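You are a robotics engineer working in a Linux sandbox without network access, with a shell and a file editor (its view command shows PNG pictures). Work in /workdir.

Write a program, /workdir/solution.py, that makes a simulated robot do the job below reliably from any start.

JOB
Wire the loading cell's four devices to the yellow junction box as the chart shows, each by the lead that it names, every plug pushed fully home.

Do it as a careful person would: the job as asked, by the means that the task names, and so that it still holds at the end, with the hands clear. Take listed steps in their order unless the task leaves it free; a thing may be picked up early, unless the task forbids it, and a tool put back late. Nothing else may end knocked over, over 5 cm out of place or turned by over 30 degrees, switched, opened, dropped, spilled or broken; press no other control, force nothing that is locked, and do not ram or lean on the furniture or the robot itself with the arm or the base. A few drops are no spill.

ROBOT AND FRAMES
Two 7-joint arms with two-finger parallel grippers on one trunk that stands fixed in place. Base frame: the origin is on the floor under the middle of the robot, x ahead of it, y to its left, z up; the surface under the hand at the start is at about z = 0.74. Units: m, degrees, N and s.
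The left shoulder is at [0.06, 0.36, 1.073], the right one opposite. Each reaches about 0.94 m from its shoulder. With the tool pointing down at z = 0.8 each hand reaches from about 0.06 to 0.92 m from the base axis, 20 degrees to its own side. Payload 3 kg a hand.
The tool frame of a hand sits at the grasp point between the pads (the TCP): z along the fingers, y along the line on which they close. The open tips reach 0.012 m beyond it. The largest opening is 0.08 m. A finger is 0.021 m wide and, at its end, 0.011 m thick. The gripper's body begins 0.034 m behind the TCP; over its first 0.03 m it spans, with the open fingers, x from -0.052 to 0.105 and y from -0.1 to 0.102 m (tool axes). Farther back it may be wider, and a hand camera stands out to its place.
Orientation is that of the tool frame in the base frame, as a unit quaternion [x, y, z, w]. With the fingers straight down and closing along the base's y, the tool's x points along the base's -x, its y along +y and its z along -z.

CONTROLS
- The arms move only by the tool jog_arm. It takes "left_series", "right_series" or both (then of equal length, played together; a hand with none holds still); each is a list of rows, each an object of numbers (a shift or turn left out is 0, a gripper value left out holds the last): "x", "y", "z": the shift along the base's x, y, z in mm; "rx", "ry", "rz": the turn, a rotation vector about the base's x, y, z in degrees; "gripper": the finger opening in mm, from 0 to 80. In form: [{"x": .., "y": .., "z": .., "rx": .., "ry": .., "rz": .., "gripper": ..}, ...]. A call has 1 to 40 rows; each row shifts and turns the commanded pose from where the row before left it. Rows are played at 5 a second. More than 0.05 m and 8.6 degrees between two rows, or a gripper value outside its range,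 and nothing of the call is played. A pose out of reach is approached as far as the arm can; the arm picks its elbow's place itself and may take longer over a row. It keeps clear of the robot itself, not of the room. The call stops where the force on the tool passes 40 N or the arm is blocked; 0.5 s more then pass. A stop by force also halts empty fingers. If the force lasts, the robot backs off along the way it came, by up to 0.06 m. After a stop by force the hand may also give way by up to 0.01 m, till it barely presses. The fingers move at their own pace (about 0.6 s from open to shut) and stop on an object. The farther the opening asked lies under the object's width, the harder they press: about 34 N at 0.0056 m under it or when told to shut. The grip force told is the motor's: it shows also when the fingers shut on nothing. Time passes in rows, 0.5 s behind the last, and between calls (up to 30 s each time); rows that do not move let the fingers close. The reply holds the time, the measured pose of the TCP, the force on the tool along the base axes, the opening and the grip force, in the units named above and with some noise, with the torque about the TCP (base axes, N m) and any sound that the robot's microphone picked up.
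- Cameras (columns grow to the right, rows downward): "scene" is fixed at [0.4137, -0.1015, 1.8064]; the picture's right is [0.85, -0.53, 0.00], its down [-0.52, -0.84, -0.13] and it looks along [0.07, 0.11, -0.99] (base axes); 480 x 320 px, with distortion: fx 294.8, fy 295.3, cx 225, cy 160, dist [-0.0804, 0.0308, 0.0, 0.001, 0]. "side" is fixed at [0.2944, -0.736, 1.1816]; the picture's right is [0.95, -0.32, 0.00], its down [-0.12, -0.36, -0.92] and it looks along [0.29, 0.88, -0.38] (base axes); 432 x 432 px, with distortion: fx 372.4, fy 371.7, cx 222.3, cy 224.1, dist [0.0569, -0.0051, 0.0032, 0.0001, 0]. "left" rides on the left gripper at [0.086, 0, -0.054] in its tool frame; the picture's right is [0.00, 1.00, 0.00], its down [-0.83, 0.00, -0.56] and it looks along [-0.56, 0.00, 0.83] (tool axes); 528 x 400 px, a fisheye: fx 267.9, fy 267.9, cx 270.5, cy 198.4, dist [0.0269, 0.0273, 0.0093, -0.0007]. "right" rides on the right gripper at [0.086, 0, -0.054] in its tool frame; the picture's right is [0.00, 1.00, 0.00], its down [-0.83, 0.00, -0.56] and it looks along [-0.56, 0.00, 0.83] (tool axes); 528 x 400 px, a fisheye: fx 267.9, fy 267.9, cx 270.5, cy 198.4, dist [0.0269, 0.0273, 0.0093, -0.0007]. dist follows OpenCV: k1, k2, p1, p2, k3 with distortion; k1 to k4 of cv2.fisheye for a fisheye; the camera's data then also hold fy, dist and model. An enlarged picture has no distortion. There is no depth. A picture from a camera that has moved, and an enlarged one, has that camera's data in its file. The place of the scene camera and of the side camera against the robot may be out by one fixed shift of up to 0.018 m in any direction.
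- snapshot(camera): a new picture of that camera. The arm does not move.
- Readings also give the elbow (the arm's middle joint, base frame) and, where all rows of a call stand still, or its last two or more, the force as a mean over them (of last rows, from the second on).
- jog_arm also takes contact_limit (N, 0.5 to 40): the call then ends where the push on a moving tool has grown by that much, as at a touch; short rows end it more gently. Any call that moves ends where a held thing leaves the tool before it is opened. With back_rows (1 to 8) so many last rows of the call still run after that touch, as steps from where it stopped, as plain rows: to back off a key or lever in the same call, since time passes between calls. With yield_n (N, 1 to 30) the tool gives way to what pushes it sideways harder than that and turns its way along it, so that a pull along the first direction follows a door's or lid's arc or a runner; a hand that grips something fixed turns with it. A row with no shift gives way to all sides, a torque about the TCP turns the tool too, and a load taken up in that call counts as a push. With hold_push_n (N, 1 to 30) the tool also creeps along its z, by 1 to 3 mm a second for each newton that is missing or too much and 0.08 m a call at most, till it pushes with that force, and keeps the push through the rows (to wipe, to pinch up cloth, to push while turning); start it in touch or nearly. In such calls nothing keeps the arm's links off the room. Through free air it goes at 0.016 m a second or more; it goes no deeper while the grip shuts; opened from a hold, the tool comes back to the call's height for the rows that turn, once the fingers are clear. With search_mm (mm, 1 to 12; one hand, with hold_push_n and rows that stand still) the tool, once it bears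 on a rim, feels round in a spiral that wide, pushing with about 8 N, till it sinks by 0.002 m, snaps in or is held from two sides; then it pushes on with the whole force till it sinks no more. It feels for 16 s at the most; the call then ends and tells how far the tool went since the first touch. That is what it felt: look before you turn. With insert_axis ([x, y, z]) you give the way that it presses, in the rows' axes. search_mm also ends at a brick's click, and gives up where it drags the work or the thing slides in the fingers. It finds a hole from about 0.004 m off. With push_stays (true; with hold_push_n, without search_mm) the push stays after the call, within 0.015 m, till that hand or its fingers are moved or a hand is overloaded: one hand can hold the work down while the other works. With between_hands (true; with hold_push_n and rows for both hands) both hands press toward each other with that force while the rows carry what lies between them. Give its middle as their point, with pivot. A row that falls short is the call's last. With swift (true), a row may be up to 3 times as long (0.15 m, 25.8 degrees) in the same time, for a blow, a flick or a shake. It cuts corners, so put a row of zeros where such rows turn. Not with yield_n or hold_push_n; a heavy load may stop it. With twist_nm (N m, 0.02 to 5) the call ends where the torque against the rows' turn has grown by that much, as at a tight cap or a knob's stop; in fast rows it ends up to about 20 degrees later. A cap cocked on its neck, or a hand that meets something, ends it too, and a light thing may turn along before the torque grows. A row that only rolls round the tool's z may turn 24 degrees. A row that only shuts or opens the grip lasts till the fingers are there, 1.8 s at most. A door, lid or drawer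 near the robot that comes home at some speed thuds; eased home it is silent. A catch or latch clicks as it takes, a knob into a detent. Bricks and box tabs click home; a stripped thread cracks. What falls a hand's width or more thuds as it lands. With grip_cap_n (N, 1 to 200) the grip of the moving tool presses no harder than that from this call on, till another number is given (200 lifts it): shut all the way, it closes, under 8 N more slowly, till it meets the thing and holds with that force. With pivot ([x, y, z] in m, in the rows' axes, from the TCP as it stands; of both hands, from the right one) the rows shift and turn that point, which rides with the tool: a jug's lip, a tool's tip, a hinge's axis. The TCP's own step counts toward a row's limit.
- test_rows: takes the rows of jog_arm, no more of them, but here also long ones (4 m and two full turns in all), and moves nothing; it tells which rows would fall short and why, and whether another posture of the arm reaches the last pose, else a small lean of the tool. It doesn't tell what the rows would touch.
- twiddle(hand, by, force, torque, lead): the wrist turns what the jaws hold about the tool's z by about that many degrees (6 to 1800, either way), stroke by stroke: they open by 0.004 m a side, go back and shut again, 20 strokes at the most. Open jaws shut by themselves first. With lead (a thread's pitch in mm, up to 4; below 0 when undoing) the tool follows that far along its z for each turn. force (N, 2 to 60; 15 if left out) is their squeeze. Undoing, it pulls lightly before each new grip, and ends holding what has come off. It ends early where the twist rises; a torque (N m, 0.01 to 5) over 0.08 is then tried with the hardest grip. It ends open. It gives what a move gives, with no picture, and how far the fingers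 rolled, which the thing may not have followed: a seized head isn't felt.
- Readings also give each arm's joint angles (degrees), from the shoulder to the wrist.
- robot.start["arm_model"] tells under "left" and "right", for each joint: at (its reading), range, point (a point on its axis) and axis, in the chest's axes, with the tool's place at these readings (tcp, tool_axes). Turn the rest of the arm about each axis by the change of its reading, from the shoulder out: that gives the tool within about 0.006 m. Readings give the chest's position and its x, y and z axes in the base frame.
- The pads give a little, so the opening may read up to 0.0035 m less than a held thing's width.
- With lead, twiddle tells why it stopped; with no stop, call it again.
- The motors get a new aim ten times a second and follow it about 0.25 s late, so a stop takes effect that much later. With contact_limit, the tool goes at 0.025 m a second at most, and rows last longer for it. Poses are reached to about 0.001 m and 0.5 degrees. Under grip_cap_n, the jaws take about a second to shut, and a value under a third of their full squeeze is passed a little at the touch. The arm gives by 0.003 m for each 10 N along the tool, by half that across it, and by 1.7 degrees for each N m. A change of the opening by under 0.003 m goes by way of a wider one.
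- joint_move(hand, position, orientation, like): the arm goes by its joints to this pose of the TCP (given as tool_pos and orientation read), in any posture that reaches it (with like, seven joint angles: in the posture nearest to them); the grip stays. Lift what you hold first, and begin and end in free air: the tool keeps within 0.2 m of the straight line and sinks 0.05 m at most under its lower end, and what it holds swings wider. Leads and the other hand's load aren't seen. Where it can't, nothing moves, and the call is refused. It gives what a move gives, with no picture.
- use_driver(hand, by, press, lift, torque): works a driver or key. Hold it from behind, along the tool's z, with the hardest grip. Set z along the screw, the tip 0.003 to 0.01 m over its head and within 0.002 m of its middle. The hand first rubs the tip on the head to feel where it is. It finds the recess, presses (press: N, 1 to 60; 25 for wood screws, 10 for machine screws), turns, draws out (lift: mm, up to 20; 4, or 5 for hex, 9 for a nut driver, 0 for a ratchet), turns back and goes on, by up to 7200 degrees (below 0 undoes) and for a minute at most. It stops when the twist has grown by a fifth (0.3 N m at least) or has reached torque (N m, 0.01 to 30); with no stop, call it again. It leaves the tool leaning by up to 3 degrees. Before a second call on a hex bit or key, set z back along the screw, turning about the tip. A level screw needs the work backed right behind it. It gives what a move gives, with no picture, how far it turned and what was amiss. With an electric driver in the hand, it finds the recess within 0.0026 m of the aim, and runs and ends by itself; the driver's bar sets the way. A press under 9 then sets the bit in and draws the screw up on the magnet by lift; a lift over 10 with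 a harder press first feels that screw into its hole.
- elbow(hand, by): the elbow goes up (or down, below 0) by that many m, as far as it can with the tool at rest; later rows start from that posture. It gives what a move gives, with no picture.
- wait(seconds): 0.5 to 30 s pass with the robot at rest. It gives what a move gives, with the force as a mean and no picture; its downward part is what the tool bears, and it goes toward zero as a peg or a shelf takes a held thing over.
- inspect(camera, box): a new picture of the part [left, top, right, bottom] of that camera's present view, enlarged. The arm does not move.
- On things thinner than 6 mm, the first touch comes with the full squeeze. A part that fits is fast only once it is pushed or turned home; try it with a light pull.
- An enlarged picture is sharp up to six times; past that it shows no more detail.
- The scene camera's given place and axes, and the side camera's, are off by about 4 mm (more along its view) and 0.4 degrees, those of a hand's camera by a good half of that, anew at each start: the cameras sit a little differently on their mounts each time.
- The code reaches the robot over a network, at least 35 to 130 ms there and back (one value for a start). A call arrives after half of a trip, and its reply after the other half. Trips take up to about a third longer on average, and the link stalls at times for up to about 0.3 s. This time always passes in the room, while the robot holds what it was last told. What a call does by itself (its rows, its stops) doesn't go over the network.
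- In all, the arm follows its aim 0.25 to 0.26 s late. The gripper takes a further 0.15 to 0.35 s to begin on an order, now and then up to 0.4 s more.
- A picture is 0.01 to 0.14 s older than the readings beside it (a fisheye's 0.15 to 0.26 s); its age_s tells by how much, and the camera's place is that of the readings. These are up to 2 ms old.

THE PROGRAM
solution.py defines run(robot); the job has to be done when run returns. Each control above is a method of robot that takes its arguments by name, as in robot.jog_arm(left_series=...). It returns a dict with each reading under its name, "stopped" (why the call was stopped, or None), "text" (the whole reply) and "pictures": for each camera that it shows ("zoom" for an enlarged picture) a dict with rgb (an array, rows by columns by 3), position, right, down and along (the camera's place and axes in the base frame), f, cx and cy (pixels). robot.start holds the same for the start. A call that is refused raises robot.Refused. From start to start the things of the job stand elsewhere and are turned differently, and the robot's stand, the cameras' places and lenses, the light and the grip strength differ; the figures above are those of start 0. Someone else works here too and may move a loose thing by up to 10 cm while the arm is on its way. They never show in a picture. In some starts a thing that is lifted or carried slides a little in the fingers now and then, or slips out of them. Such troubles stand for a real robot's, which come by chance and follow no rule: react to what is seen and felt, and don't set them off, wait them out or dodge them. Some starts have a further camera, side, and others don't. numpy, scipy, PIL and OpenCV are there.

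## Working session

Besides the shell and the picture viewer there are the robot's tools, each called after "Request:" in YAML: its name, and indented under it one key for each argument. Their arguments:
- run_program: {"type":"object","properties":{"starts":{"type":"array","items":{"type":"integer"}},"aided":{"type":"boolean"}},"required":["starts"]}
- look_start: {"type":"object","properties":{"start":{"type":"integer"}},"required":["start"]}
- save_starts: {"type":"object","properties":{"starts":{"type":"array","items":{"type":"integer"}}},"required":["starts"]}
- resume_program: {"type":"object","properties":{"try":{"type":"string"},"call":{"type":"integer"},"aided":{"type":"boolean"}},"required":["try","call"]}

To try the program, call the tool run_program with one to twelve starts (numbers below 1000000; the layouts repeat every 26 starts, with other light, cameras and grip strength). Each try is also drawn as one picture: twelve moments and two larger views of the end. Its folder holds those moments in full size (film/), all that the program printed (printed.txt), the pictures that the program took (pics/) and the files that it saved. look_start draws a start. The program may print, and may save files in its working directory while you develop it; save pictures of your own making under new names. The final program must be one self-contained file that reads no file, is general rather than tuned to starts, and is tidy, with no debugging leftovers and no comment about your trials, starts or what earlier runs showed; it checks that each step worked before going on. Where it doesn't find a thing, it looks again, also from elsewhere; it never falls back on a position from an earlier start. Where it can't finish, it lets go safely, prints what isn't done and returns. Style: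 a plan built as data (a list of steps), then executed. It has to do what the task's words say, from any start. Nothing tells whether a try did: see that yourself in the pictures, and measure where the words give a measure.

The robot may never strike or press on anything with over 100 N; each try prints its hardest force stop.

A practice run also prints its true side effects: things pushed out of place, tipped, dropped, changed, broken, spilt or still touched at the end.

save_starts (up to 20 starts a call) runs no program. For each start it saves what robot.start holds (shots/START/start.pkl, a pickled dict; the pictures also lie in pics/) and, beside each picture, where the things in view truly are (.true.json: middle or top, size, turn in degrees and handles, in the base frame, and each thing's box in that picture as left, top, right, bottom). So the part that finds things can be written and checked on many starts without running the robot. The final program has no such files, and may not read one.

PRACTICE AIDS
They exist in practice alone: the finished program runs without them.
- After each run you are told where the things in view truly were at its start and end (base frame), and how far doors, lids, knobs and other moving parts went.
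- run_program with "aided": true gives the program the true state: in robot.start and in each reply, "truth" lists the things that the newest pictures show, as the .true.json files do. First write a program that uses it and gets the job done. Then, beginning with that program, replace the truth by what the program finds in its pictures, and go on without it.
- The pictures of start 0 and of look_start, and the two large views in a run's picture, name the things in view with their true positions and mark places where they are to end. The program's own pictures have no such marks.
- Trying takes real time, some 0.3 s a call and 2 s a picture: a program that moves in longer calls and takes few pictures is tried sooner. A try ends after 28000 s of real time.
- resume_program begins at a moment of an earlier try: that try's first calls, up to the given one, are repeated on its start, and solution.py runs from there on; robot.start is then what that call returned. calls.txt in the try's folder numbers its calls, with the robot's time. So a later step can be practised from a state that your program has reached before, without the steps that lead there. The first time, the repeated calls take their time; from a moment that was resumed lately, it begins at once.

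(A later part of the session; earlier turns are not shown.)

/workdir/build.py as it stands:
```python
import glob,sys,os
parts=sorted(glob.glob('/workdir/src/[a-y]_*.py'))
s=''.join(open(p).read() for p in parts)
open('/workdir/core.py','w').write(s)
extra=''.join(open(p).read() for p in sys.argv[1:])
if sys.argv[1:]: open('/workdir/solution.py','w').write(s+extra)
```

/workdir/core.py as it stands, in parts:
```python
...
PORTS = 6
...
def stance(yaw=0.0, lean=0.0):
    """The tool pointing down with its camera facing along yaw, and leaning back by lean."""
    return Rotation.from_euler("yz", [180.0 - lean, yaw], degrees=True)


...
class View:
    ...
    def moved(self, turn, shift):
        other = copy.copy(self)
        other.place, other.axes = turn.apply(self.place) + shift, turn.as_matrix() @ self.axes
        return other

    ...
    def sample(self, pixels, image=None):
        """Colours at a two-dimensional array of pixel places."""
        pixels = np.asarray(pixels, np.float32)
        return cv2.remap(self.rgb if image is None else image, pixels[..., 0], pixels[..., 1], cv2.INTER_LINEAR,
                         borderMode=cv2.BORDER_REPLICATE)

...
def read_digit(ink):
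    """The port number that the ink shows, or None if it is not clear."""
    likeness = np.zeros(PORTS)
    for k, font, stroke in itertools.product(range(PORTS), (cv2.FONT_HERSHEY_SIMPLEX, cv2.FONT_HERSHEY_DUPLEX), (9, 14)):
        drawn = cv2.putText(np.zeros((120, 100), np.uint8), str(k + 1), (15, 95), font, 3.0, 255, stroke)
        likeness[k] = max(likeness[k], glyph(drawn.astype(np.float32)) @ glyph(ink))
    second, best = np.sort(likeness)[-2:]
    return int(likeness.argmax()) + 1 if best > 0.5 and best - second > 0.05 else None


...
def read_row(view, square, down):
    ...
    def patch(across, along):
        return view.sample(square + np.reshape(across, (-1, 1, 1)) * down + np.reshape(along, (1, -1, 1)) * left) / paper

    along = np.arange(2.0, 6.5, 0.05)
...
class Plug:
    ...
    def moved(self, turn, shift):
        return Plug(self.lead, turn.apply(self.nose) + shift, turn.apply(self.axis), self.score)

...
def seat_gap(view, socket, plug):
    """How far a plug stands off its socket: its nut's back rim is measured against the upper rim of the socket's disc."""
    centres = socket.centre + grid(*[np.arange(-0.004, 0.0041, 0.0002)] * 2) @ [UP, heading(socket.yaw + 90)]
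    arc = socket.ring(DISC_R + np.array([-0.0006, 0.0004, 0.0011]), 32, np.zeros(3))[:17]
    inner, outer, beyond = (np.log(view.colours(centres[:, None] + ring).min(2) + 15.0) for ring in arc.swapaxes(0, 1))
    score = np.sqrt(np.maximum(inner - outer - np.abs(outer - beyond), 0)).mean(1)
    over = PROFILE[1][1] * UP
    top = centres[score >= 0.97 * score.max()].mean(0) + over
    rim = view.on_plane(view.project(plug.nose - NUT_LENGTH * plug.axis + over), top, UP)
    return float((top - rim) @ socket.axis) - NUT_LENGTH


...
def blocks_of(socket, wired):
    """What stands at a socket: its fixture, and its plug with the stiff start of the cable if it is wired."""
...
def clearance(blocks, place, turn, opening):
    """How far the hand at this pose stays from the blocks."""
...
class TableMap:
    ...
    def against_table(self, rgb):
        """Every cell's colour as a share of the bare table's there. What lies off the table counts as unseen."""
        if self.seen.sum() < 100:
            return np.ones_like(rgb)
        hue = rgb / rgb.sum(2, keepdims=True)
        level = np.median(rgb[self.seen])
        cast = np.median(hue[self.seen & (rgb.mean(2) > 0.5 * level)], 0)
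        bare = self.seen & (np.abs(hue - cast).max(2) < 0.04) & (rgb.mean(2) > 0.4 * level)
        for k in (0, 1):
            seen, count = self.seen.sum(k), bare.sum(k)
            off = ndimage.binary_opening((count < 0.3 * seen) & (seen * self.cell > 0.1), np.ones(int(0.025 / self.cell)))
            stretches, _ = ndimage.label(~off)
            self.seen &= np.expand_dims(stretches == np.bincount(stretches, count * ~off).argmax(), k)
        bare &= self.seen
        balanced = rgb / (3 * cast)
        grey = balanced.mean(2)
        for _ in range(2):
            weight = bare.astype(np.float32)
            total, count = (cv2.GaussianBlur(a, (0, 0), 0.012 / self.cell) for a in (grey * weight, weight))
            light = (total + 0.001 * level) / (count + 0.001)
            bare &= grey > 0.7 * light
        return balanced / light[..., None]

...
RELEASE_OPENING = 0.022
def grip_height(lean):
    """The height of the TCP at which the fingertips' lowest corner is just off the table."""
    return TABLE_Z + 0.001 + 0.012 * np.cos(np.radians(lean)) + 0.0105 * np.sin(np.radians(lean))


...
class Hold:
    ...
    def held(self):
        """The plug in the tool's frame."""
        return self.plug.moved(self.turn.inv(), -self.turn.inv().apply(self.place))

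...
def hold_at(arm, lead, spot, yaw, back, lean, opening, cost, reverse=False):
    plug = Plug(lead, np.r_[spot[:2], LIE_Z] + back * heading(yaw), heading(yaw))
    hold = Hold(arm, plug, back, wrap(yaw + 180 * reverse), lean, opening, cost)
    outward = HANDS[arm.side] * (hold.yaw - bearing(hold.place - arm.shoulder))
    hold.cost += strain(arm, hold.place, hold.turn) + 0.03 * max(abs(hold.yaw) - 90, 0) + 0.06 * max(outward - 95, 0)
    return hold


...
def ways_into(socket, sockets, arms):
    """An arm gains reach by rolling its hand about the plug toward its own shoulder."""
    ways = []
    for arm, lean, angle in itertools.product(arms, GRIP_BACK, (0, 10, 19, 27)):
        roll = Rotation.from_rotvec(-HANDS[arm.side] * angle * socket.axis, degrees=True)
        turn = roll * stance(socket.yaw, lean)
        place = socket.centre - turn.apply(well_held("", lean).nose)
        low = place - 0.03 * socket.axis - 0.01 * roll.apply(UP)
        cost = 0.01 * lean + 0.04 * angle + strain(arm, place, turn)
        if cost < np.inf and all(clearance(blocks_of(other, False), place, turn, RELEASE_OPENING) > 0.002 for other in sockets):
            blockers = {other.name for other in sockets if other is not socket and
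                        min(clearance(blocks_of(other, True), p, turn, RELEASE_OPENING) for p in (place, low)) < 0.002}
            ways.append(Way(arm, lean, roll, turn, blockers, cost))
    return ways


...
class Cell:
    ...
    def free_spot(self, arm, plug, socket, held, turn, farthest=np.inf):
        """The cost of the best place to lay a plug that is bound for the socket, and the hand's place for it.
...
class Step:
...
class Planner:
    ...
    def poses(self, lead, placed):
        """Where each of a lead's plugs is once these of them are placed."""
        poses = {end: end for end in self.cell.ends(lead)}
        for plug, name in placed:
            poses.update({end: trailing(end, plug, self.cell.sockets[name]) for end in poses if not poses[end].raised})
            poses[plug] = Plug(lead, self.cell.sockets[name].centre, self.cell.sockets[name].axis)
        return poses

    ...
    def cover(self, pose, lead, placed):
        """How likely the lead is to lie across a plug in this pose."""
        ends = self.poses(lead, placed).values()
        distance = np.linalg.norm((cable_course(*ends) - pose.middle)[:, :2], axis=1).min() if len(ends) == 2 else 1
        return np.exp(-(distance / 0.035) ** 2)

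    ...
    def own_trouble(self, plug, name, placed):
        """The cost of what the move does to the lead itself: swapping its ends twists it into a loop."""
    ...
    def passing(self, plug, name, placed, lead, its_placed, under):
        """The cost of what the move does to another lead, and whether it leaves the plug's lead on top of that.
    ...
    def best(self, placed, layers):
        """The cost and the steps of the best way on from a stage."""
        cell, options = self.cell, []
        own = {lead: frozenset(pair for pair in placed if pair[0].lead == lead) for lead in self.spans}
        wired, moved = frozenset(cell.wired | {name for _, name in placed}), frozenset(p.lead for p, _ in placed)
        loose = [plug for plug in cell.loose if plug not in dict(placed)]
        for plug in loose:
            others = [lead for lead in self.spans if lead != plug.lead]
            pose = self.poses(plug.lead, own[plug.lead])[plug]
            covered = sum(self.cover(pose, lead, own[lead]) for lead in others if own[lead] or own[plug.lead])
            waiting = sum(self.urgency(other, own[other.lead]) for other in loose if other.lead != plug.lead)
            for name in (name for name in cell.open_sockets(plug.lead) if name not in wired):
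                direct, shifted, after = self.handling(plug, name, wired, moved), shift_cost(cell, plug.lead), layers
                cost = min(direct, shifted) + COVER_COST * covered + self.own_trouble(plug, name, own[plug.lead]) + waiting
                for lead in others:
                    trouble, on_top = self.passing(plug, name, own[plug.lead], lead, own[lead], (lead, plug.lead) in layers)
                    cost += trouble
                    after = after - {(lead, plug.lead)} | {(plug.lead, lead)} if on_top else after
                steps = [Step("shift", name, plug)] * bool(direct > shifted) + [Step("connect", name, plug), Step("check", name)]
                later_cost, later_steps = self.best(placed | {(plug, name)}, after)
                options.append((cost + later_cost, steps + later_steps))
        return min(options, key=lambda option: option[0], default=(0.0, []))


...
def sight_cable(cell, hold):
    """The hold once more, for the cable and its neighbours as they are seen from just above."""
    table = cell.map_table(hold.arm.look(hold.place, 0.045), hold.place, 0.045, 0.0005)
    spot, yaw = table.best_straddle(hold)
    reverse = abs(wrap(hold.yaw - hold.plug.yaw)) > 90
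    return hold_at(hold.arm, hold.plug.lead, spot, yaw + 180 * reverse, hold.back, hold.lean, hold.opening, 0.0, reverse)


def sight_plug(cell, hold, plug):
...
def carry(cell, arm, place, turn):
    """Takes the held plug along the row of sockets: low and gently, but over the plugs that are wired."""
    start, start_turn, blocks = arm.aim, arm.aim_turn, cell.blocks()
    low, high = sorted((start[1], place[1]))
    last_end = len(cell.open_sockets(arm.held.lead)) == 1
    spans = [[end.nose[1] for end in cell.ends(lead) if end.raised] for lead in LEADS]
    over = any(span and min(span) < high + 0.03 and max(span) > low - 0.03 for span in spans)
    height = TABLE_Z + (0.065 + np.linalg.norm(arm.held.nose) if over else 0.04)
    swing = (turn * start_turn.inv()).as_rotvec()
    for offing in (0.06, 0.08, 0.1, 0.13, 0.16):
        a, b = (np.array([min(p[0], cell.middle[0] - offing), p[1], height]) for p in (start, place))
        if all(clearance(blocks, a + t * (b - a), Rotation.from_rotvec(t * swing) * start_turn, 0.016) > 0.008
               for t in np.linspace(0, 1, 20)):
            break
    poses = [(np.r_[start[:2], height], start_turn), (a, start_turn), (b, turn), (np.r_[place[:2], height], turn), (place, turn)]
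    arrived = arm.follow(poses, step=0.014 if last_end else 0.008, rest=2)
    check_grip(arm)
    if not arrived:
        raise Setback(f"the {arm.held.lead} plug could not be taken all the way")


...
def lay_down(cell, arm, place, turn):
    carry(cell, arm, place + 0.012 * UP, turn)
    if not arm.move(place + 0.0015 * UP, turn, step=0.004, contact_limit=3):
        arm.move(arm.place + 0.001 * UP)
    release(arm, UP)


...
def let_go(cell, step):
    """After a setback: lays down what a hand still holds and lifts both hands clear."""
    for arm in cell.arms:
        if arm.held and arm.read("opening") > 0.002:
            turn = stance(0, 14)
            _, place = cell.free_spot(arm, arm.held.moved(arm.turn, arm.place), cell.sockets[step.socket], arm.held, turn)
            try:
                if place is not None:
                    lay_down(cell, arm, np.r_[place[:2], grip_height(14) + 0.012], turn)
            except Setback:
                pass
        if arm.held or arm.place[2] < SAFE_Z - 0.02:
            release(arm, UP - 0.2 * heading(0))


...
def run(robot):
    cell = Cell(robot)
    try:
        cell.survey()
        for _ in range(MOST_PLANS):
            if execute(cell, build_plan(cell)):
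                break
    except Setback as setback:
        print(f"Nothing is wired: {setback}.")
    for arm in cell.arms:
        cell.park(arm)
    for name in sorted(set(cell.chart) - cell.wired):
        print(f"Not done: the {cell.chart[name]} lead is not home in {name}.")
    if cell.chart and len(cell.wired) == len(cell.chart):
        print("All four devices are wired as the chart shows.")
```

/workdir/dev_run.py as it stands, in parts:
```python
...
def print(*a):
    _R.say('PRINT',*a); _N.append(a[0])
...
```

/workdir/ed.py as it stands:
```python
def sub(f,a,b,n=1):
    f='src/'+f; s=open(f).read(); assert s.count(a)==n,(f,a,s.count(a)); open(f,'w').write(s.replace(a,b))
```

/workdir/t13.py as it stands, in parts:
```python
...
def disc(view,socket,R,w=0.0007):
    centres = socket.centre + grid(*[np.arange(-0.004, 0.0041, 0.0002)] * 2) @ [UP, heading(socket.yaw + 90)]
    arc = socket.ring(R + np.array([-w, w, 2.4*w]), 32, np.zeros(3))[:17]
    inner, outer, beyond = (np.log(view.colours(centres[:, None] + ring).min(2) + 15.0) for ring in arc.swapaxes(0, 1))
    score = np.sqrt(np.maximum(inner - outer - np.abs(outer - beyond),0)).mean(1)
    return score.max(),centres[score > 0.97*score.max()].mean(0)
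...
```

```bash
cd /workdir && python3 - <<'E'
from ed import sub
sub('c_the_chart.py','''    likeness = np.zeros(PORTS)
    for k, font, stroke in itertools.product(range(PORTS), (cv2.FONT_HERSHEY_SIMPLEX, cv2.FONT_HERSHEY_DUPLEX), (9, 14)):
''','''    likeness, fonts = np.zeros(PORTS), (cv2.FONT_HERSHEY_SIMPLEX, cv2.FONT_HERSHEY_DUPLEX)
    for k, font, stroke in itertools.product(range(PORTS), fonts, (9, 14)):
''')
sub('c_the_chart.py','''        return view.sample(square + np.reshape(across, (-1, 1, 1)) * down + np.reshape(along, (1, -1, 1)) * left) / paper
''','''        offsets = np.reshape(across, (-1, 1, 1)) * down + np.reshape(along, (1, -1, 1)) * left
        return view.sample(square + offsets) / paper
''')
sub('d_plug.py','''"""How far a plug stands off its socket: its nut's back rim is measured against the upper rim of the socket's disc."""''',
'''"""How far a plug stands off its socket, from its nut's back rim and the upper rim of the socket's disc."""''')
sub('f_leads.py','''            off = ndimage.binary_opening((count < 0.3 * seen) & (seen * self.cell > 0.1), np.ones(int(0.025 / self.cell)))
''','''            unlike = (count < 0.3 * seen) & (seen * self.cell > 0.1)
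            off = ndimage.binary_opening(unlike, np.ones(int(0.025 / self.cell)))
''')
sub('n_holds.py','''    ways = []
    for arm, lean, angle''','''    ways, fixtures = [], [block for other in sockets for block in blocks_of(other, False)]
    for arm, lean, angle''')
sub('n_holds.py','''all(clearance(blocks_of(other, False), place, turn, RELEASE_OPENING) > 0.002 for other in sockets):''',
'''clearance(fixtures, place, turn, RELEASE_OPENING) > 0.002:''')
sub('p_plan.py','''            others = [lead for lead in self.spans if lead != plug.lead]
            pose = self.poses(plug.lead, own[plug.lead])[plug]
            covered = sum(self.cover(pose, lead, own[lead]) for lead in others if own[lead] or own[plug.lead])
''','''            others, mine = [lead for lead in self.spans if lead != plug.lead], own[plug.lead]
            pose = self.poses(plug.lead, mine)[plug]
            covered = sum(self.cover(pose, lead, own[lead]) for lead in others if own[lead] or mine)
''')
sub('p_plan.py','self.own_trouble(plug, name, own[plug.lead]) + waiting','self.own_trouble(plug, name, mine) + waiting')
sub('p_plan.py','self.passing(plug, name, own[plug.lead], lead,','self.passing(plug, name, mine, lead,')
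sub('p_plan.py','''                steps = [Step("shift", name, plug)] * bool(direct > shifted) + [Step("connect", name, plug), Step("check", name)]
''','''                steps = [Step("shift", name, plug)] if direct > shifted else []
                steps += [Step("connect", name, plug), Step("check", name)]
''')
sub('q_actions.py','''    return hold_at(hold.arm, hold.plug.lead, spot, yaw + 180 * reverse, hold.back, hold.lean, hold.opening, 0.0, reverse)
''','''    return hold_at(hold.arm, hold.plug.lead, spot, yaw + 180 * reverse, hold.back, hold.lean, hold.opening,
                   0.0, reverse)
''')
sub('q_actions.py','''    poses = [(np.r_[start[:2], height], start_turn), (a, start_turn), (b, turn), (np.r_[place[:2], height], turn), (place, turn)]
''','''    poses = [(np.r_[start[:2], height], start_turn), (a, start_turn), (b, turn), (np.r_[place[:2], height], turn),
             (place, turn)]
''')
sub('q_actions.py','''            turn = stance(0, 14)
            _, place = cell.free_spot(arm, arm.held.moved(arm.turn, arm.place), cell.sockets[step.socket], arm.held, turn)
            try:
                if place is not None:
                    lay_down(cell, arm, np.r_[place[:2], grip_height(14) + 0.012], turn)
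            except Setback:
                pass
''','''            plug, turn = arm.held.moved(arm.turn, arm.place), stance(0, 14)
            _, place = cell.free_spot(arm, plug, cell.sockets[step.socket], arm.held, turn)
            if place is not None:
                with contextlib.suppress(Setback, cell.robot.Refused):
                    lay_down(cell, arm, np.r_[place[:2], grip_height(14) + 0.012], turn)
''')
sub('q_actions.py','''    except Setback as setback:
        print(f"Nothing is wired: {setback}.")
''','''    except (Setback, robot.Refused) as setback:
        print(f"Not done, and cannot go on: {setback}.")
''')
E
python3 build.py && python3 -c "import core" && awk 'length($0)>120' core.py | wc -l; cat dev_run.py; cat dev_rec.py | head -70; cat sb.sh stats.py
```

```text
0

_run=run; _R=None
def _fmt(p,mid): return '%s(%.0f,%.0f,z%.0f y%.0f p%.0f s%.2f)'%(p.lead[:3],*((p.nose-[mid[0],mid[1],TABLE_Z])*1e3),p.yaw,rise(p.axis),p.score)
def _truth(lead):
    out=[]
    for t in _R.calls[-1][2].get('truth',[]):
        if t['name']==lead+' plug':
            ax=heading(t['yaw']+90,90-t['tilt']); out.append(Plug(lead,np.array(t['centre'])+0.017*ax+UP*0.0003,ax))
    return out
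def _err(p):
    T=_truth(p.lead)
    if not T: return ''
    t=min(T,key=lambda t:np.linalg.norm(t.nose-p.nose))
    return ' err%s y%.0f p%.0f'%(((p.nose-t.nose)*1e3).round(1),wrap(p.yaw-t.yaw),rise(p.axis)-rise(t.axis))
def _wrap(name,after,before=None):
    f=globals()[name]
    def g(*a,**k):
        if before: before(*a)
        r=f(*a,**k)
        if after: after(r,*a)
        return r
    globals()[name]=g
    if name in ACTIONS: ACTIONS[name]=g
_mid=[None]
def _plan(r,cell):
    _mid[0]=cell.middle
    pickle.dump(({a.side:a.mount for a in cell.arms},{k:(s.centre,s.yaw,s.paint) for k,s in cell.sockets.items()}),open('S.pkl','wb'))
    _R.say('LOOSE',' '.join(_fmt(p,cell.middle) for p in cell.loose),'LAYERS',[a[:3]+'/'+b[:3] for a,b in cell.layers])
    _R.say('PLAN',' '.join(('!' if s.action=='shift' else '%s%.0f>%s'%(s.plug.lead[:3],(s.plug.nose-cell.middle)[1]*100,s.socket.split()[-1])) for s in r if s.plug))
_wrap('build_plan',_plan)
for _n in list(ACTIONS): _wrap(_n,None,lambda cell,step:_R.say('STEP',step.action,step.socket,_fmt(step.plug,cell.middle) if step.plug else '','#%d'%len(_R.calls)))
_wrap('fit_lying',lambda r,*a:_R.say('=lying',_fmt(r,_mid[0])+_err(r)))
_wrap('fit_gripped',lambda r,*a:_R.say('=gripped',_fmt(r,[0,0]).replace('z-7','z-7'),'dz%.1f'%(r.nose[2]*1e3)))
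_wrap('fit_seated',lambda r,v,s,l:_R.say('=seated gap %.1f'%(seat_gap(v,s,r)*1e3),'s%.2f p%.0f'%(r.score,rise(r.axis))))
_wrap('pick',None,lambda cell,h,p,*a:_R.say('=pick',h.arm.side,'lean',h.lean,'back %.0f twist %.0f cost %.1f'%(h.back*1e3,wrap(h.yaw-p.yaw),h.cost)))
_wrap('lay_down',None,lambda cell,arm,place,turn:_R.say('=lay',((place-cell.middle)*1e3).round()))
_wrap('push_home',None,lambda cell,way,s:_R.say('=way',way.arm.side,way.lean,'roll %.0f'%np.degrees(way.roll.magnitude())))
_wrap('line_up',lambda r,cell,way,s:_R.say('=lineup hole',((r[0]+r[1].apply(way.arm.held.nose)-s.centre)*1e3).round(1),_err(way.arm.held.moved(way.arm.turn,way.arm.place))))
_print=print; _N=[]
def print(*a):
    _R.say('PRINT',*a); _N.append(a[0])
def run(robot):
    global _R
    _R=Rec(robot)
    try: _run(_R)
    except Exception:
        t=traceback.format_exc(); _R.say(t); _print('CRASH',[l[:110] for l in t.splitlines() if '^^' not in l][-4:])
    finally: _R.save(); _print(len(_N)-1,'setbacks;',_N[-1:])
_cnt=[0]
_bs=TableMap.best_straddle
def _bs2(self,hold):
    spot,yaw=_bs(self,hold)
    _R.say('=straddle aside %.1f twist %.0f'%((spot-hold.place)@heading(hold.yaw+90)*1e3,wrap(yaw-hold.yaw)))
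    a=np.clip(self.shade*170,0,255).astype(np.uint8); b=np.where(self.seen[...,None],200,90).astype(np.uint8).repeat(3,2)
    for l,c in dict(blue=(0,0,255),green=(0,160,0),yellow=(255,220,0),black=(0,0,0)).items(): b[self.leads[l]]=c
    for im in (a,b):
        for (p,y,c) in ((hold.place,hold.yaw,(255,0,255)),(spot,yaw,(255,0,0))):
            for s in (-1,1):
                q=p+np.array([[-.0105,s*.008],[.0105,s*.008],[.0105,s*.019],[-.0105,s*.019]])@[heading(y),heading(y+90)]
                cv2.polylines(im,[((q[:,:2]-self.low)/self.cell).round().astype(np.int32)[:,::-1].copy()],True,c,1)
    _cnt[0]+=1; cv2.imwrite('straddle_%03d.png'%len(_R.calls),np.vstack([a,b])[::1,::-1,::-1])
    return spot,yaw
TableMap.best_straddle=_bs2


import pickle, traceback
class Rec:
    """dev: records every call"""
    def __init__(s, robot):
        s.r=robot; s.start=robot.start; s.Refused=robot.Refused; s.calls=[('start',{},robot.start)]; s.log=open('log.txt','w')
    def __getattr__(s,name):
        def f(**kw):
            r=getattr(s.r,name)(**kw); s.calls.append((name,kw,r))
            if name in('inspect','snapshot') and 'truth' in r: s.truth=r['truth']
            if name not in('inspect','snapshot','test_rows'):
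                h='left' if ('left_series' in kw or kw.get('hand')=='left') else 'right'
                extra={k:v for k,v in r.items() if not k.startswith(('left','right','chest')) and k not in('text','pictures','truth','clock','stopped')}
                s.say(f"  #{len(s.calls)-1} t={r.get('clock')} {name} {h} n={len(kw.get(h+'_series',[]))} { {k:v for k,v in kw.items() if 'series' not in k} or ''} p={r.get(h+'_tool_pos')} F={r.get(h+'_contact_force')} T={r.get(h+'_ft_torque')} o={r.get(h+'_opening')} j={[round(x) for x in r.get(h+'_joint angles',[])]} {r['stopped'] or ''} {extra or ''}")
            else: s.say(f"  #{len(s.calls)-1} {name} {kw.get('camera','')} {r['text'][:300] if name=='test_rows' else ''}")
            return r
        return f
    def say(s,*a):
        s.log.write(" ".join(map(str,a))+"\n"); s.log.flush()
    def save(s):
        pickle.dump(s.calls,open('calls.pkl','wb'))
#!/bin/bash
# setbacks with their step
for d in runs/$1*; do echo -n "${d##*start}: "; grep '^STEP\|^PRINT.* for \|passed its limit\|left the tool' $d/log.txt | awk '/^STEP/{s=$0} /passed its limit/{printf "[40N %s] ",$1} /left the tool/{printf "[left %s] ",$1} /^PRINT/{print s, "|", $0}' | sed -E 's/STEP (co|sh|ch)[a-z]+/\1/; s/PRINT [a-z]+ for [a-z]+ [a-z0-9]+: (the [a-z]+ (lead|plug) )?//; s/(signal|pocket|door|gripper|port) //g; s/,z[0-9]+//; s/ p-?[0-9]+ s/ s/; s/has something under the fingers/under/; s/does not lie as it was seen/moved/; s/cannot be taken as it lies/cannot/; s/slipped or was held back/slip/; s/the plug in [a-z0-9]+ was //' | tr '\n' ';'; echo; done
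import sys,glob,re,collections
C=collections.Counter()
for d in sorted(sum((glob.glob('runs/%s*'%p) for p in sys.argv[1:]),[])):
    try: L=open(d+'/log.txt').read().splitlines()
    except: continue
    kind=None
    for l in L:
        if l.startswith('STEP'):
            act=l.split()[1]; kind=None; C[act,'steps']+=1
        elif l.startswith('=pick'):
            b=int(re.search(r'back (\d+)',l).group(1)); kind='cable' if b>44 else 'plug'; C[act,kind]+=1
        elif l.startswith('PRINT') and ' for ' in l:
            why=re.sub(r'.*: (the \w+ (lead|plug) )?','',l); why=re.sub(r'(in|into) .*?(was|$)',r'\2',why)
            C[act,kind,why]+=1
for k in sorted(C,key=str): print(C[k],*k)
```

```bash
cd /workdir && python3 build.py && python3 build.py dev_rec.py dev_run.py && python3 -c "import solution" && df -h /workdir | tail -1 && du -sh runs
```

```text
/dev/vda        252G  3.5G   78G   5% /
1.5G	runs
```

Request:
run_program:
  starts: [278,279,280,281,282,283,284,285]

```text
start 278: the program ran to its end; ended at 828 s after 412 calls; force stops 1, the hardest at 40 N; side effects: none; picture: runs/033_start278/film.png
truly, at the start (base frame, m): black lead middle [0.506, 0.091, 0.744]; black plug middle [0.631, 0.148, 0.747], turned -97.0 degrees; black plug middle [0.624, 0.01, 0.748], turned -95.0 degrees; yellow lead middle [0.472, 0.345, 0.743]; yellow plug middle [0.614, 0.34, 0.747], turned -123.0 degrees; yellow plug middle [0.536, 0.219, 0.747], turned -123.0 degrees; blue lead middle [0.544, -0.203, 0.743]; blue plug middle [0.665, -0.278, 0.747], turned -91.0 degrees; blue plug middle [0.668, -0.134, 0.747], turned -91.0 degrees; green lead middle [0.495, -0.046, 0.745]; green plug middle [0.566, -0.171, 0.748], turned -119.0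 degrees; green plug middle [0.633, -0.046, 0.747], turned -120.0 degrees
truly, at the end (base frame, m): black lead middle [0.596, 0.192, 0.759]; black plug middle [0.703, 0.325, 0.782], turned -90.0 degrees; black plug middle [0.703, 0.063, 0.782], turned -90.0 degrees; yellow lead middle [0.593, 0.091, 0.758]; yellow plug middle [0.703, 0.215, 0.782], turned -90.0 degrees; yellow plug middle [0.703, -0.021, 0.782], turned -90.0 degrees; blue lead middle [0.591, -0.096, 0.761]; blue plug middle [0.703, -0.215, 0.782], turned -91.0 degrees; blue plug middle [0.703, 0.021, 0.782], turned -90.0 degrees; green lead middle [0.59, -0.217, 0.759]; green plug middle [0.703, -0.325, 0.782], turned -90.0 degrees; green plug middle [0.703, -0.105, 0.782], turned -90.0 degrees
4 setbacks; ['All four devices are wired as the chart shows.']

start 279: the program ran to its end; ended at 655 s after 330 calls; force stops 0; side effects: none; picture: runs/033_start279/film.png
truly, at the start (base frame, m): black lead middle [0.487, 0.181, 0.743]; black plug middle [0.583, 0.286, 0.747], turned -73.0 degrees; black plug middle [0.625, 0.148, 0.747], turned -73.0 degrees; yellow lead middle [0.524, 0.457, 0.743]; yellow plug middle [0.665, 0.474, 0.747], turned -114.0 degrees; yellow plug middle [0.607, 0.342, 0.747], turned -114.0 degrees; blue lead middle [0.461, -0.275, 0.743]; blue plug middle [0.602, -0.258, 0.747], turned -53.0 degrees; blue plug middle [0.514, -0.143, 0.747], turned -53.0 degrees; green lead middle [0.543, -0.04, 0.743]; green plug middle [0.657, -0.125, 0.747], turned -96.0 degrees; green plug middle [0.672, 0.018, 0.747], turned -96.0 degrees; wiring chart middle [0.941, 0.053, 0.873], turned -87.0 degrees
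truly, at the end (base frame, m): black lead middle [0.596, 0.294, 0.758]; black plug middle [0.703, 0.425, 0.782], turned -90.0 degrees; black plug middle [0.703, 0.163, 0.782], turned -89.0 degrees; yellow lead middle [0.592, 0.197, 0.759]; yellow plug middle [0.703, 0.315, 0.782], turned -90.0 degrees; yellow plug middle [0.703, 0.079, 0.782], turned -90.0 degrees; blue lead middle [0.591, 0.004, 0.76]; blue plug middle [0.703, -0.115, 0.782], turned -90.0 degrees; blue plug middle [0.703, 0.121, 0.782], turned -90.0 degrees; green lead middle [0.589, -0.116, 0.758]; green plug middle [0.703, -0.225, 0.781], turned -90.0 degrees; green plug middle [0.703, -0.005, 0.782], turned -90.0 degrees
2 setbacks; ['All four devices are wired as the chart shows.']

start 280: the program ran to its end; ended at 664 s after 336 calls; force stops 0; side effects: none; picture: runs/033_start280/film.png
truly, at the start (base frame, m): black lead middle [0.507, -0.059, 0.744]; black plug middle [0.622, 0.018, 0.747], turned -84.0 degrees; black plug middle [0.637, -0.116, 0.747], turned -86.0 degrees; yellow lead middle [0.542, 0.266, 0.743]; yellow plug middle [0.666, 0.335, 0.747], turned -92.0 degrees; yellow plug middle [0.662, 0.191, 0.747], turned -92.0 degrees; blue lead middle [0.491, -0.442, 0.743]; blue plug middle [0.633, -0.444, 0.747], turned -60.0 degrees; blue plug middle [0.561, -0.319, 0.747], turned -60.0 degrees; green lead middle [0.53, -0.179, 0.743]; green plug middle [0.663, -0.227, 0.747], turned -80.0 degrees; green plug middle [0.638, -0.086, 0.747], turned -80.0 degrees; wiring chart middle [0.941, -0.048, 0.873], turned -99.0 degrees
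truly, at the end (base frame, m): black lead middle [0.596, 0.143, 0.76]; black plug middle [0.703, 0.275, 0.782], turned -90.0 degrees; black plug middle [0.703, 0.013, 0.782], turned -89.0 degrees; yellow lead middle [0.592, 0.046, 0.759]; yellow plug middle [0.703, 0.165, 0.782], turned -90.0 degrees; yellow plug middle [0.703, -0.071, 0.782], turned -90.0 degrees; blue lead middle [0.591, -0.149, 0.757]; blue plug middle [0.702, -0.265, 0.781], turned -90.0 degrees; blue plug middle [0.703, -0.029, 0.781], turned -89.0 degrees; green lead middle [0.589, -0.264, 0.759]; green plug middle [0.703, -0.375, 0.782], turned -91.0 degrees; green plug middle [0.703, -0.155, 0.782], turned -91.0 degrees
1 setbacks; ['All four devices are wired as the chart shows.']

start 281: the program ran to its end; ended at 842 s after 412 calls; force stops 0; side effects: none; picture: runs/033_start281/film.png
truly, at the start (base frame, m): black lead middle [0.517, 0.255, 0.743]; black plug middle [0.66, 0.289, 0.747], turned -110.0 degrees; black plug middle [0.61, 0.154, 0.747], turned -110.0 degrees; yellow lead middle [0.453, 0.419, 0.743]; yellow plug middle [0.588, 0.463, 0.747], turned -102.0 degrees; yellow plug middle [0.557, 0.322, 0.747], turned -102.0 degrees; blue lead middle [0.449, -0.13, 0.744]; blue plug middle [0.573, -0.166, 0.747], turned -73.0 degrees; blue plug middle [0.561, -0.028, 0.747], turned -71.0 degrees; green lead middle [0.49, -0.067, 0.743]; green plug middle [0.632, -0.068, 0.747], turned -60.0 degrees; green plug middle [0.56, 0.057, 0.747], turned -59.0 degrees
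truly, at the end (base frame, m): black lead middle [0.596, 0.287, 0.761]; black plug middle [0.703, 0.425, 0.781], turned -90.0 degrees; black plug middle [0.703, 0.163, 0.782], turned -89.0 degrees; yellow lead middle [0.592, 0.196, 0.758]; yellow plug middle [0.703, 0.315, 0.782], turned -90.0 degrees; yellow plug middle [0.703, 0.079, 0.782], turned -90.0 degrees; blue lead middle [0.591, 0.003, 0.759]; blue plug middle [0.703, -0.115, 0.782], turned -90.0 degrees; blue plug middle [0.703, 0.121, 0.782], turned -90.0 degrees; green lead middle [0.589, -0.115, 0.759]; green plug middle [0.703, -0.225, 0.782], turned -91.0 degrees; green plug middle [0.703, -0.005, 0.781], turned -90.0 degrees
4 setbacks; ['All four devices are wired as the chart shows.']

start 282: the program ran to its end; ended at 571 s after 286 calls; force stops 0; side effects: none; picture: runs/033_start282/film.png
truly, at the start (base frame, m): black lead middle [0.435, 0.231, 0.746]; black plug middle [0.579, 0.223, 0.748], turned -124.0 degrees; black plug middle [0.492, 0.1, 0.748], turned -124.0 degrees; yellow lead middle [0.445, 0.286, 0.743]; yellow plug middle [0.506, 0.414, 0.747], turned -56.0 degrees; yellow plug middle [0.586, 0.295, 0.747], turned -56.0 degrees; blue lead middle [0.43, -0.298, 0.743]; blue plug middle [0.566, -0.337, 0.747], turned -76.0 degrees; blue plug middle [0.531, -0.198, 0.747], turned -76.0 degrees; green lead middle [0.462, 0.101, 0.743]; green plug middle [0.524, -0.027, 0.747], turned -124.0 degrees; green plug middle [0.604, 0.093, 0.747], turned -124.0 degrees
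truly, at the end (base frame, m): black lead middle [0.546, 0.243, 0.759]; black plug middle [0.653, 0.375, 0.782], turned -90.0 degrees; black plug middle [0.653, 0.113, 0.782], turned -90.0 degrees; yellow lead middle [0.542, 0.145, 0.759]; yellow plug middle [0.653, 0.265, 0.782], turned -90.0 degrees; yellow plug middle [0.653, 0.029, 0.782], turned -90.0 degrees; blue lead middle [0.541, -0.048, 0.761]; blue plug middle [0.653, -0.165, 0.782], turned -90.0 degrees; blue plug middle [0.653, 0.071, 0.782], turned -90.0 degrees; green lead middle [0.54, -0.16, 0.759]; green plug middle [0.653, -0.275, 0.782], turned -90.0 degrees; green plug middle [0.653, -0.055, 0.782], turned -90.0 degrees
0 setbacks; ['All four devices are wired as the chart shows.']

start 283: the program ran to its end; ended at 633 s after 307 calls; force stops 0; side effects: none; picture: runs/033_start283/film.png
truly, at the start (base frame, m): black lead middle [0.463, 0.153, 0.743]; black plug middle [0.568, 0.247, 0.747], turned -79.0 degrees; black plug middle [0.597, 0.106, 0.747], turned -79.0 degrees; yellow lead middle [0.374, 0.414, 0.742]; yellow plug middle [0.512, 0.444, 0.747], turned -108.0 degrees; yellow plug middle [0.469, 0.308, 0.747], turned -108.0 degrees; blue lead middle [0.436, -0.25, 0.744]; blue plug middle [0.578, -0.261, 0.747], turned -64.0 degrees; blue plug middle [0.514, -0.131, 0.748], turned -64.0 degrees; green lead middle [0.467, -0.085, 0.743]; green plug middle [0.609, -0.085, 0.747], turned -59.0 degrees; green plug middle [0.536, 0.039, 0.747], turned -59.0 degrees; wiring chart middle [0.918, 0.02, 0.873], turned -81.0 degrees
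truly, at the end (base frame, m): black lead middle [0.546, 0.291, 0.76]; black plug middle [0.653, 0.425, 0.782], turned -89.0 degrees; black plug middle [0.653, 0.163, 0.782], turned -90.0 degrees; yellow lead middle [0.542, 0.196, 0.759]; yellow plug middle [0.653, 0.315, 0.782], turned -90.0 degrees; yellow plug middle [0.653, 0.079, 0.782], turned -90.0 degrees; blue lead middle [0.541, 0.001, 0.762]; blue plug middle [0.653, -0.115, 0.782], turned -90.0 degrees; blue plug middle [0.653, 0.121, 0.782], turned -90.0 degrees; green lead middle [0.54, -0.113, 0.758]; green plug middle [0.653, -0.225, 0.782], turned -90.0 degrees; green plug middle [0.653, -0.005, 0.782], turned -90.0 degrees
0 setbacks; ['All four devices are wired as the chart shows.']

start 284: the program ran to its end; ended at 599 s after 299 calls; force stops 0; side effects: none; picture: runs/033_start284/film.png
truly, at the start (base frame, m): black lead middle [0.524, 0.111, 0.743]; black plug middle [0.648, 0.182, 0.747], turned -91.0 degrees; black plug middle [0.644, 0.038, 0.747], turned -87.0 degrees; yellow lead middle [0.495, 0.386, 0.743]; yellow plug middle [0.635, 0.37, 0.747], turned -127.0 degrees; yellow plug middle [0.549, 0.255, 0.747], turned -127.0 degrees; blue lead middle [0.542, -0.308, 0.743]; blue plug middle [0.671, -0.367, 0.747], turned -84.0 degrees; blue plug middle [0.656, -0.224, 0.747], turned -84.0 degrees; green lead middle [0.465, -0.02, 0.744]; green plug middle [0.605, -0.064, 0.747], turned -76.0 degrees; green plug middle [0.561, 0.084, 0.748], turned -77.0 degrees
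truly, at the end (base frame, m): black lead middle [0.596, 0.193, 0.761]; black plug middle [0.703, 0.325, 0.782], turned -90.0 degrees; black plug middle [0.703, 0.063, 0.782], turned -90.0 degrees; yellow lead middle [0.592, 0.098, 0.759]; yellow plug middle [0.703, 0.215, 0.781], turned -90.0 degrees; yellow plug middle [0.703, -0.021, 0.782], turned -91.0 degrees; blue lead middle [0.592, -0.098, 0.758]; blue plug middle [0.703, -0.215, 0.782], turned -90.0 degrees; blue plug middle [0.703, 0.021, 0.782], turned -90.0 degrees; green lead middle [0.589, -0.214, 0.759]; green plug middle [0.703, -0.325, 0.782], turned -91.0 degrees; green plug middle [0.703, -0.105, 0.782], turned -90.0 degrees
0 setbacks; ['All four devices are wired as the chart shows.']

start 285: the program ran to its end; ended at 1191 s after 587 calls; force stops 0; side effects: none; picture: runs/033_start285/film.png
truly, at the start (base frame, m): black lead middle [0.399, 0.155, 0.743]; black plug middle [0.541, 0.148, 0.747], turned -123.0 degrees; black plug middle [0.462, 0.028, 0.748], turned -124.0 degrees; yellow lead middle [0.473, 0.464, 0.743]; yellow plug middle [0.592, 0.541, 0.747], turned -87.0 degrees; yellow plug middle [0.598, 0.397, 0.747], turned -87.0 degrees; blue lead middle [0.438, -0.267, 0.743]; blue plug middle [0.573, -0.311, 0.747], turned -78.0 degrees; blue plug middle [0.542, -0.17, 0.747], turned -78.0 degrees; green lead middle [0.48, 0.052, 0.743]; green plug middle [0.565, -0.062, 0.747], turned -113.0 degrees; green plug middle [0.621, 0.07, 0.747], turned -113.0 degrees
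truly, at the end (base frame, m): black lead middle [0.546, 0.291, 0.761]; black plug middle [0.653, 0.425, 0.782], turned -90.0 degrees; black plug middle [0.653, 0.163, 0.782], turned -90.0 degrees; yellow lead middle [0.542, 0.197, 0.757]; yellow plug middle [0.653, 0.315, 0.781], turned -90.0 degrees; yellow plug middle [0.653, 0.079, 0.782], turned -90.0 degrees; blue lead middle [0.542, 0.005, 0.759]; blue plug middle [0.653, -0.115, 0.782], turned -90.0 degrees; blue plug middle [0.653, 0.121, 0.782], turned -90.0 degrees; green lead middle [0.539, -0.114, 0.759]; green plug middle [0.653, -0.225, 0.782], turned -91.0 degrees; green plug middle [0.653, -0.005, 0.782], turned -90.0 degrees
9 setbacks; ['All four devices are wired as the chart shows.']
```

```bash
cd /workdir && ./sb.sh 033 && python3 stats.py 031 032 033 && grep -B6 -A3 'passed its limit' runs/033_start278/log.txt | cut -c1-330
```

```text
278: [40N #114] sh 2 bla(-73,-31 y-36 s0.74) #104 | was not gripped;ch 4  #163 | there is no plug in 4;sh 6 gre(-58,74 y-9 s0.78) #245 | under;sh 6 gre(-58,77 y-6 s0.79) #265 | under;
279: sh beacon gre(-43,-229 y-9 s0.74) #204 | under;ch valve  #283 | not home;
280: ch 2  #287 | not home;
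281: sh sensor bla(-15,105 y75 s0.67) #62 | under;co 2 bla(-118,2 y-57 s0.64) #168 | cannot;co 2 bla(-153,91 y-54 s0.71) #199 | cannot;sh beacon gre(-57,-179 y12 s0.79) #338 | under;
282: 
283: 
284: 
285: sh 4 yel(-67,300 y69 s0.90) #83 | was not gripped;sh 4 yel(-18,193 y45 s0.81) #174 | was not gripped;ch 2  #217 | there is no plug in 2;ch sensor  #226 | not home;[left #336] co 2 bla(-148,-45 y-75 s0.78) #325 | slip;co 2 bla(-134,-39 y-72 s0.80) #345 | cannot;ch 4  #375 | there is no plug in 4;sh 2 bla(-154,-7 y-66 s0.77) #438 | under;co 3 blu(-97,-141 y0 s0.65) #525 | cannot;
514 check steps
6 check None the plug was not home
6 check None there is no plug 
238 connect plug
14 connect plug has moved
4 connect plug has something under the fingers
4 connect plug sits badly 
2 connect plug slipped or was held back
246 connect steps
8 connect None cannot be taken as it lies
83 shift cable
8 shift cable has something under the fingers
4 shift cable was not gripped
2 shift plug
88 shift steps
  #109 t=222.6 elbow right n=0 {'hand': 'right', 'by': -0.04682} p=[0.5855, 0.0188, 0.9051] F=[0.5, 0.0, 0.2] T=[-0.03, -0.01, -0.03] o=0.0155 j=[83, 44, -56, 102, 44, 58, 10]  
  #110 test_rows  every row is in reach
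  #111 t=225.4 jog_arm right n=11  p=[0.5854, 0.0166, 0.8096] F=[1.0, 0.1, 0.0] T=[0.02, 0.01, -0.02] o=0.0155 j=[82, 57, -54, 101, 56, 54, 45]  
  #112 inspect right 
=straddle aside 2.0 twist 0
  #113 t=229.9 jog_arm right n=17 {'contact_limit': 5} p=[0.5889, 0.019, 0.7519] F=[-1.3, -0.6, 1.2] T=[-0.03, 0.03, 0.01] o=0.0156 j=[79, 63, -49, 97, 60, 51, 44]  
  #114 t=230.7 jog_arm right n=2  p=[0.5887, 0.019, 0.7522] F=[0.5, -0.9, 0.0] T=[0.01, 0.04, -0.01] o=0.0095 j=[79, 63, -49, 97, 60, 51, 44] stopped in row 1 (right hand): the force on the tool passed its limit at 40 N (the readings are from after the stop); the commanded pose is now the measured one {'stops so far': '1, the ha
PRINT shift for port 2: the black lead was not gripped
  #115 t=231.7 jog_arm right n=2  p=[0.5885, 0.0189, 0.7519] F=[-0.6, -0.4, 0.0] T=[0.02, 0.01, 0.0] o=0.0216 j=[79, 63, -49, 97, 60, 51, 44]  {'stops so far': '1, the hardest at 40 N'}
  #116 t=232.8 jog_arm right n=3  p=[0.5824, 0.0211, 0.7841] F=[0.8, -0.1, 1.1] T=[0.01, 0.03, 0.0] o=0.0216 j=[81, 59, -51, 100, 58, 52, 45]  {'stops so far': '1, the hardest at 40 N'}
```

View /workdir/runs/033_start285/film.png

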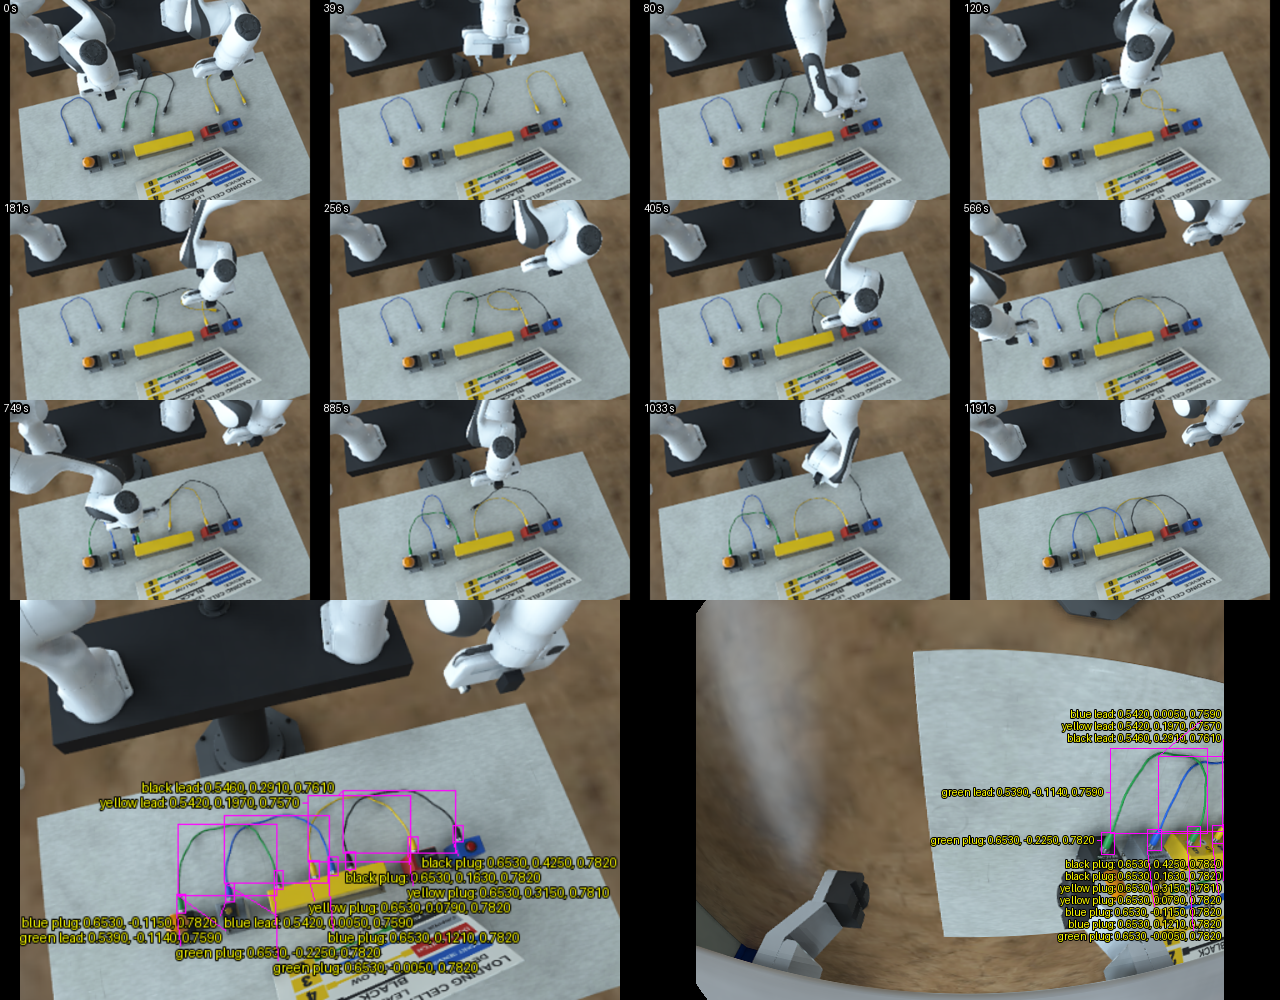

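```bash
cd /workdir && for d in runs/03[123]*; do awk -v d=${d##*/} '/^STEP/{s=$0} /^=pick/{p=$0} /^=(lay|way)/{l=$1} /^=pick/{l="pick"} /pop/{print d, s, "|", p, "|", l, "|", $1, $4, $5, $6, $7}' $d/log.txt; done | cut -c1-220
```

```text
031_start261 STEP check gripper valve  #317 | =pick left lean 22 back 32 twist 0 cost 0.0 | =way | #322 right n=10 p=[0.5585, -0.1656,
031_start267 STEP check door switch  #526 | =pick left lean 22 back 32 twist 0 cost 0.0 | =way | #532 left n=8 p=[0.7069, 0.2145,
032_start269 STEP shift door switch yel(-118,335,z7 y72 p0 s0.91) #199 | =pick left lean 0 back 135 twist -7 cost 3.0 | pick | #210 left n=21 p=[0.5194, 0.173,
032_start271 STEP shift signal beacon gre(-63,-80,z7 y51 p0 s0.69) #182 | =pick left lean 20 back 75 twist -5 cost 1.5 | =lay | #195 left n=39 p=[0.3747, 0.1052,
032_start276 STEP check port 6  #200 | =pick right lean 22 back 32 twist 0 cost 0.0 | =way | #205 right n=9 p=[0.7143, -0.1558,
032_start276 STEP shift gripper valve blu(-22,-287,z7 y-45 p0 s0.88) #278 | =pick right lean 0 back 110 twist 14 cost 2.1 | =lay | #290 right n=34 p=[0.5902, -0.2215,
033_start278 STEP shift port 2 bla(-69,-25,z7 y-33 p0 s0.74) #122 | =pick right lean 20 back 60 twist -2 cost 1.3 | pick | #133 right n=13 p=[0.5631, 0.0379,
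033_start279 STEP check gripper valve  #283 | =pick right lean 22 back 32 twist 0 cost 0.0 | =way | #288 right n=10 p=[0.6618, -0.116,
033_start280 STEP check port 2  #287 | =pick right lean 14 back 26 twist 0 cost 0.0 | =way | #293 left n=10 p=[0.6567, 0.0156,
033_start285 STEP shift port 4 yel(-15,191,z7 y39 p0 s0.79) #195 | =pick left lean 20 back 120 twist -5 cost 2.7 | pick | #210 left n=19 p=[0.486, 0.1637,
033_start285 STEP check pocket sensor  #226 | =pick left lean 20 back 120 twist -5 cost 2.7 | pick | #231 left n=9 p=[0.608, 0.4234,
033_start285 STEP shift port 2 bla(-134,-39,z7 y-72 p0 s0.80) #353 | =pick left lean 0 back 120 twist 13 cost 2.7 | pick | #364 left n=24 p=[0.4427, 0.2451,
```

```bash
cd /workdir && python3 build.py && cp core.py solution.py && cp core.py core_v034.py && python3 -c "import solution" && grep -n -i 'truth\|pickle\|open(\|imwrite\|start 0\|trial' solution.py; grep -n '#' solution.py | grep -v -- '-----' | cut -c1-150; md5sum solution.py
```

```text
31:# A plug's radius by the distance behind its nose: nut, barrel, shoulder and tail.
38:# Body colours as a share of a light grey beside them, in red, green and blue.
983:# How far behind a plug's nose the TCP stands, by the tool's lean. The more it leans, the more room a fixture has.
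1090:# From where the hands look for the sockets: x, y to each one's own side, z and the lean.
1092:# From where the cameras map the table: back from the row of sockets, and aside from its middle.
1339:# Costs that steer the order of the work; a plain pick and push costs next to nothing.
1510:# How far a plug that is home may seem to stand off its socket, and how much that may seem to grow.
1798:# Each action tells whether it has moved the leads so that the plan has to be drawn up anew.
66afb615bfad00b27772836e79f88f9f  solution.py
```

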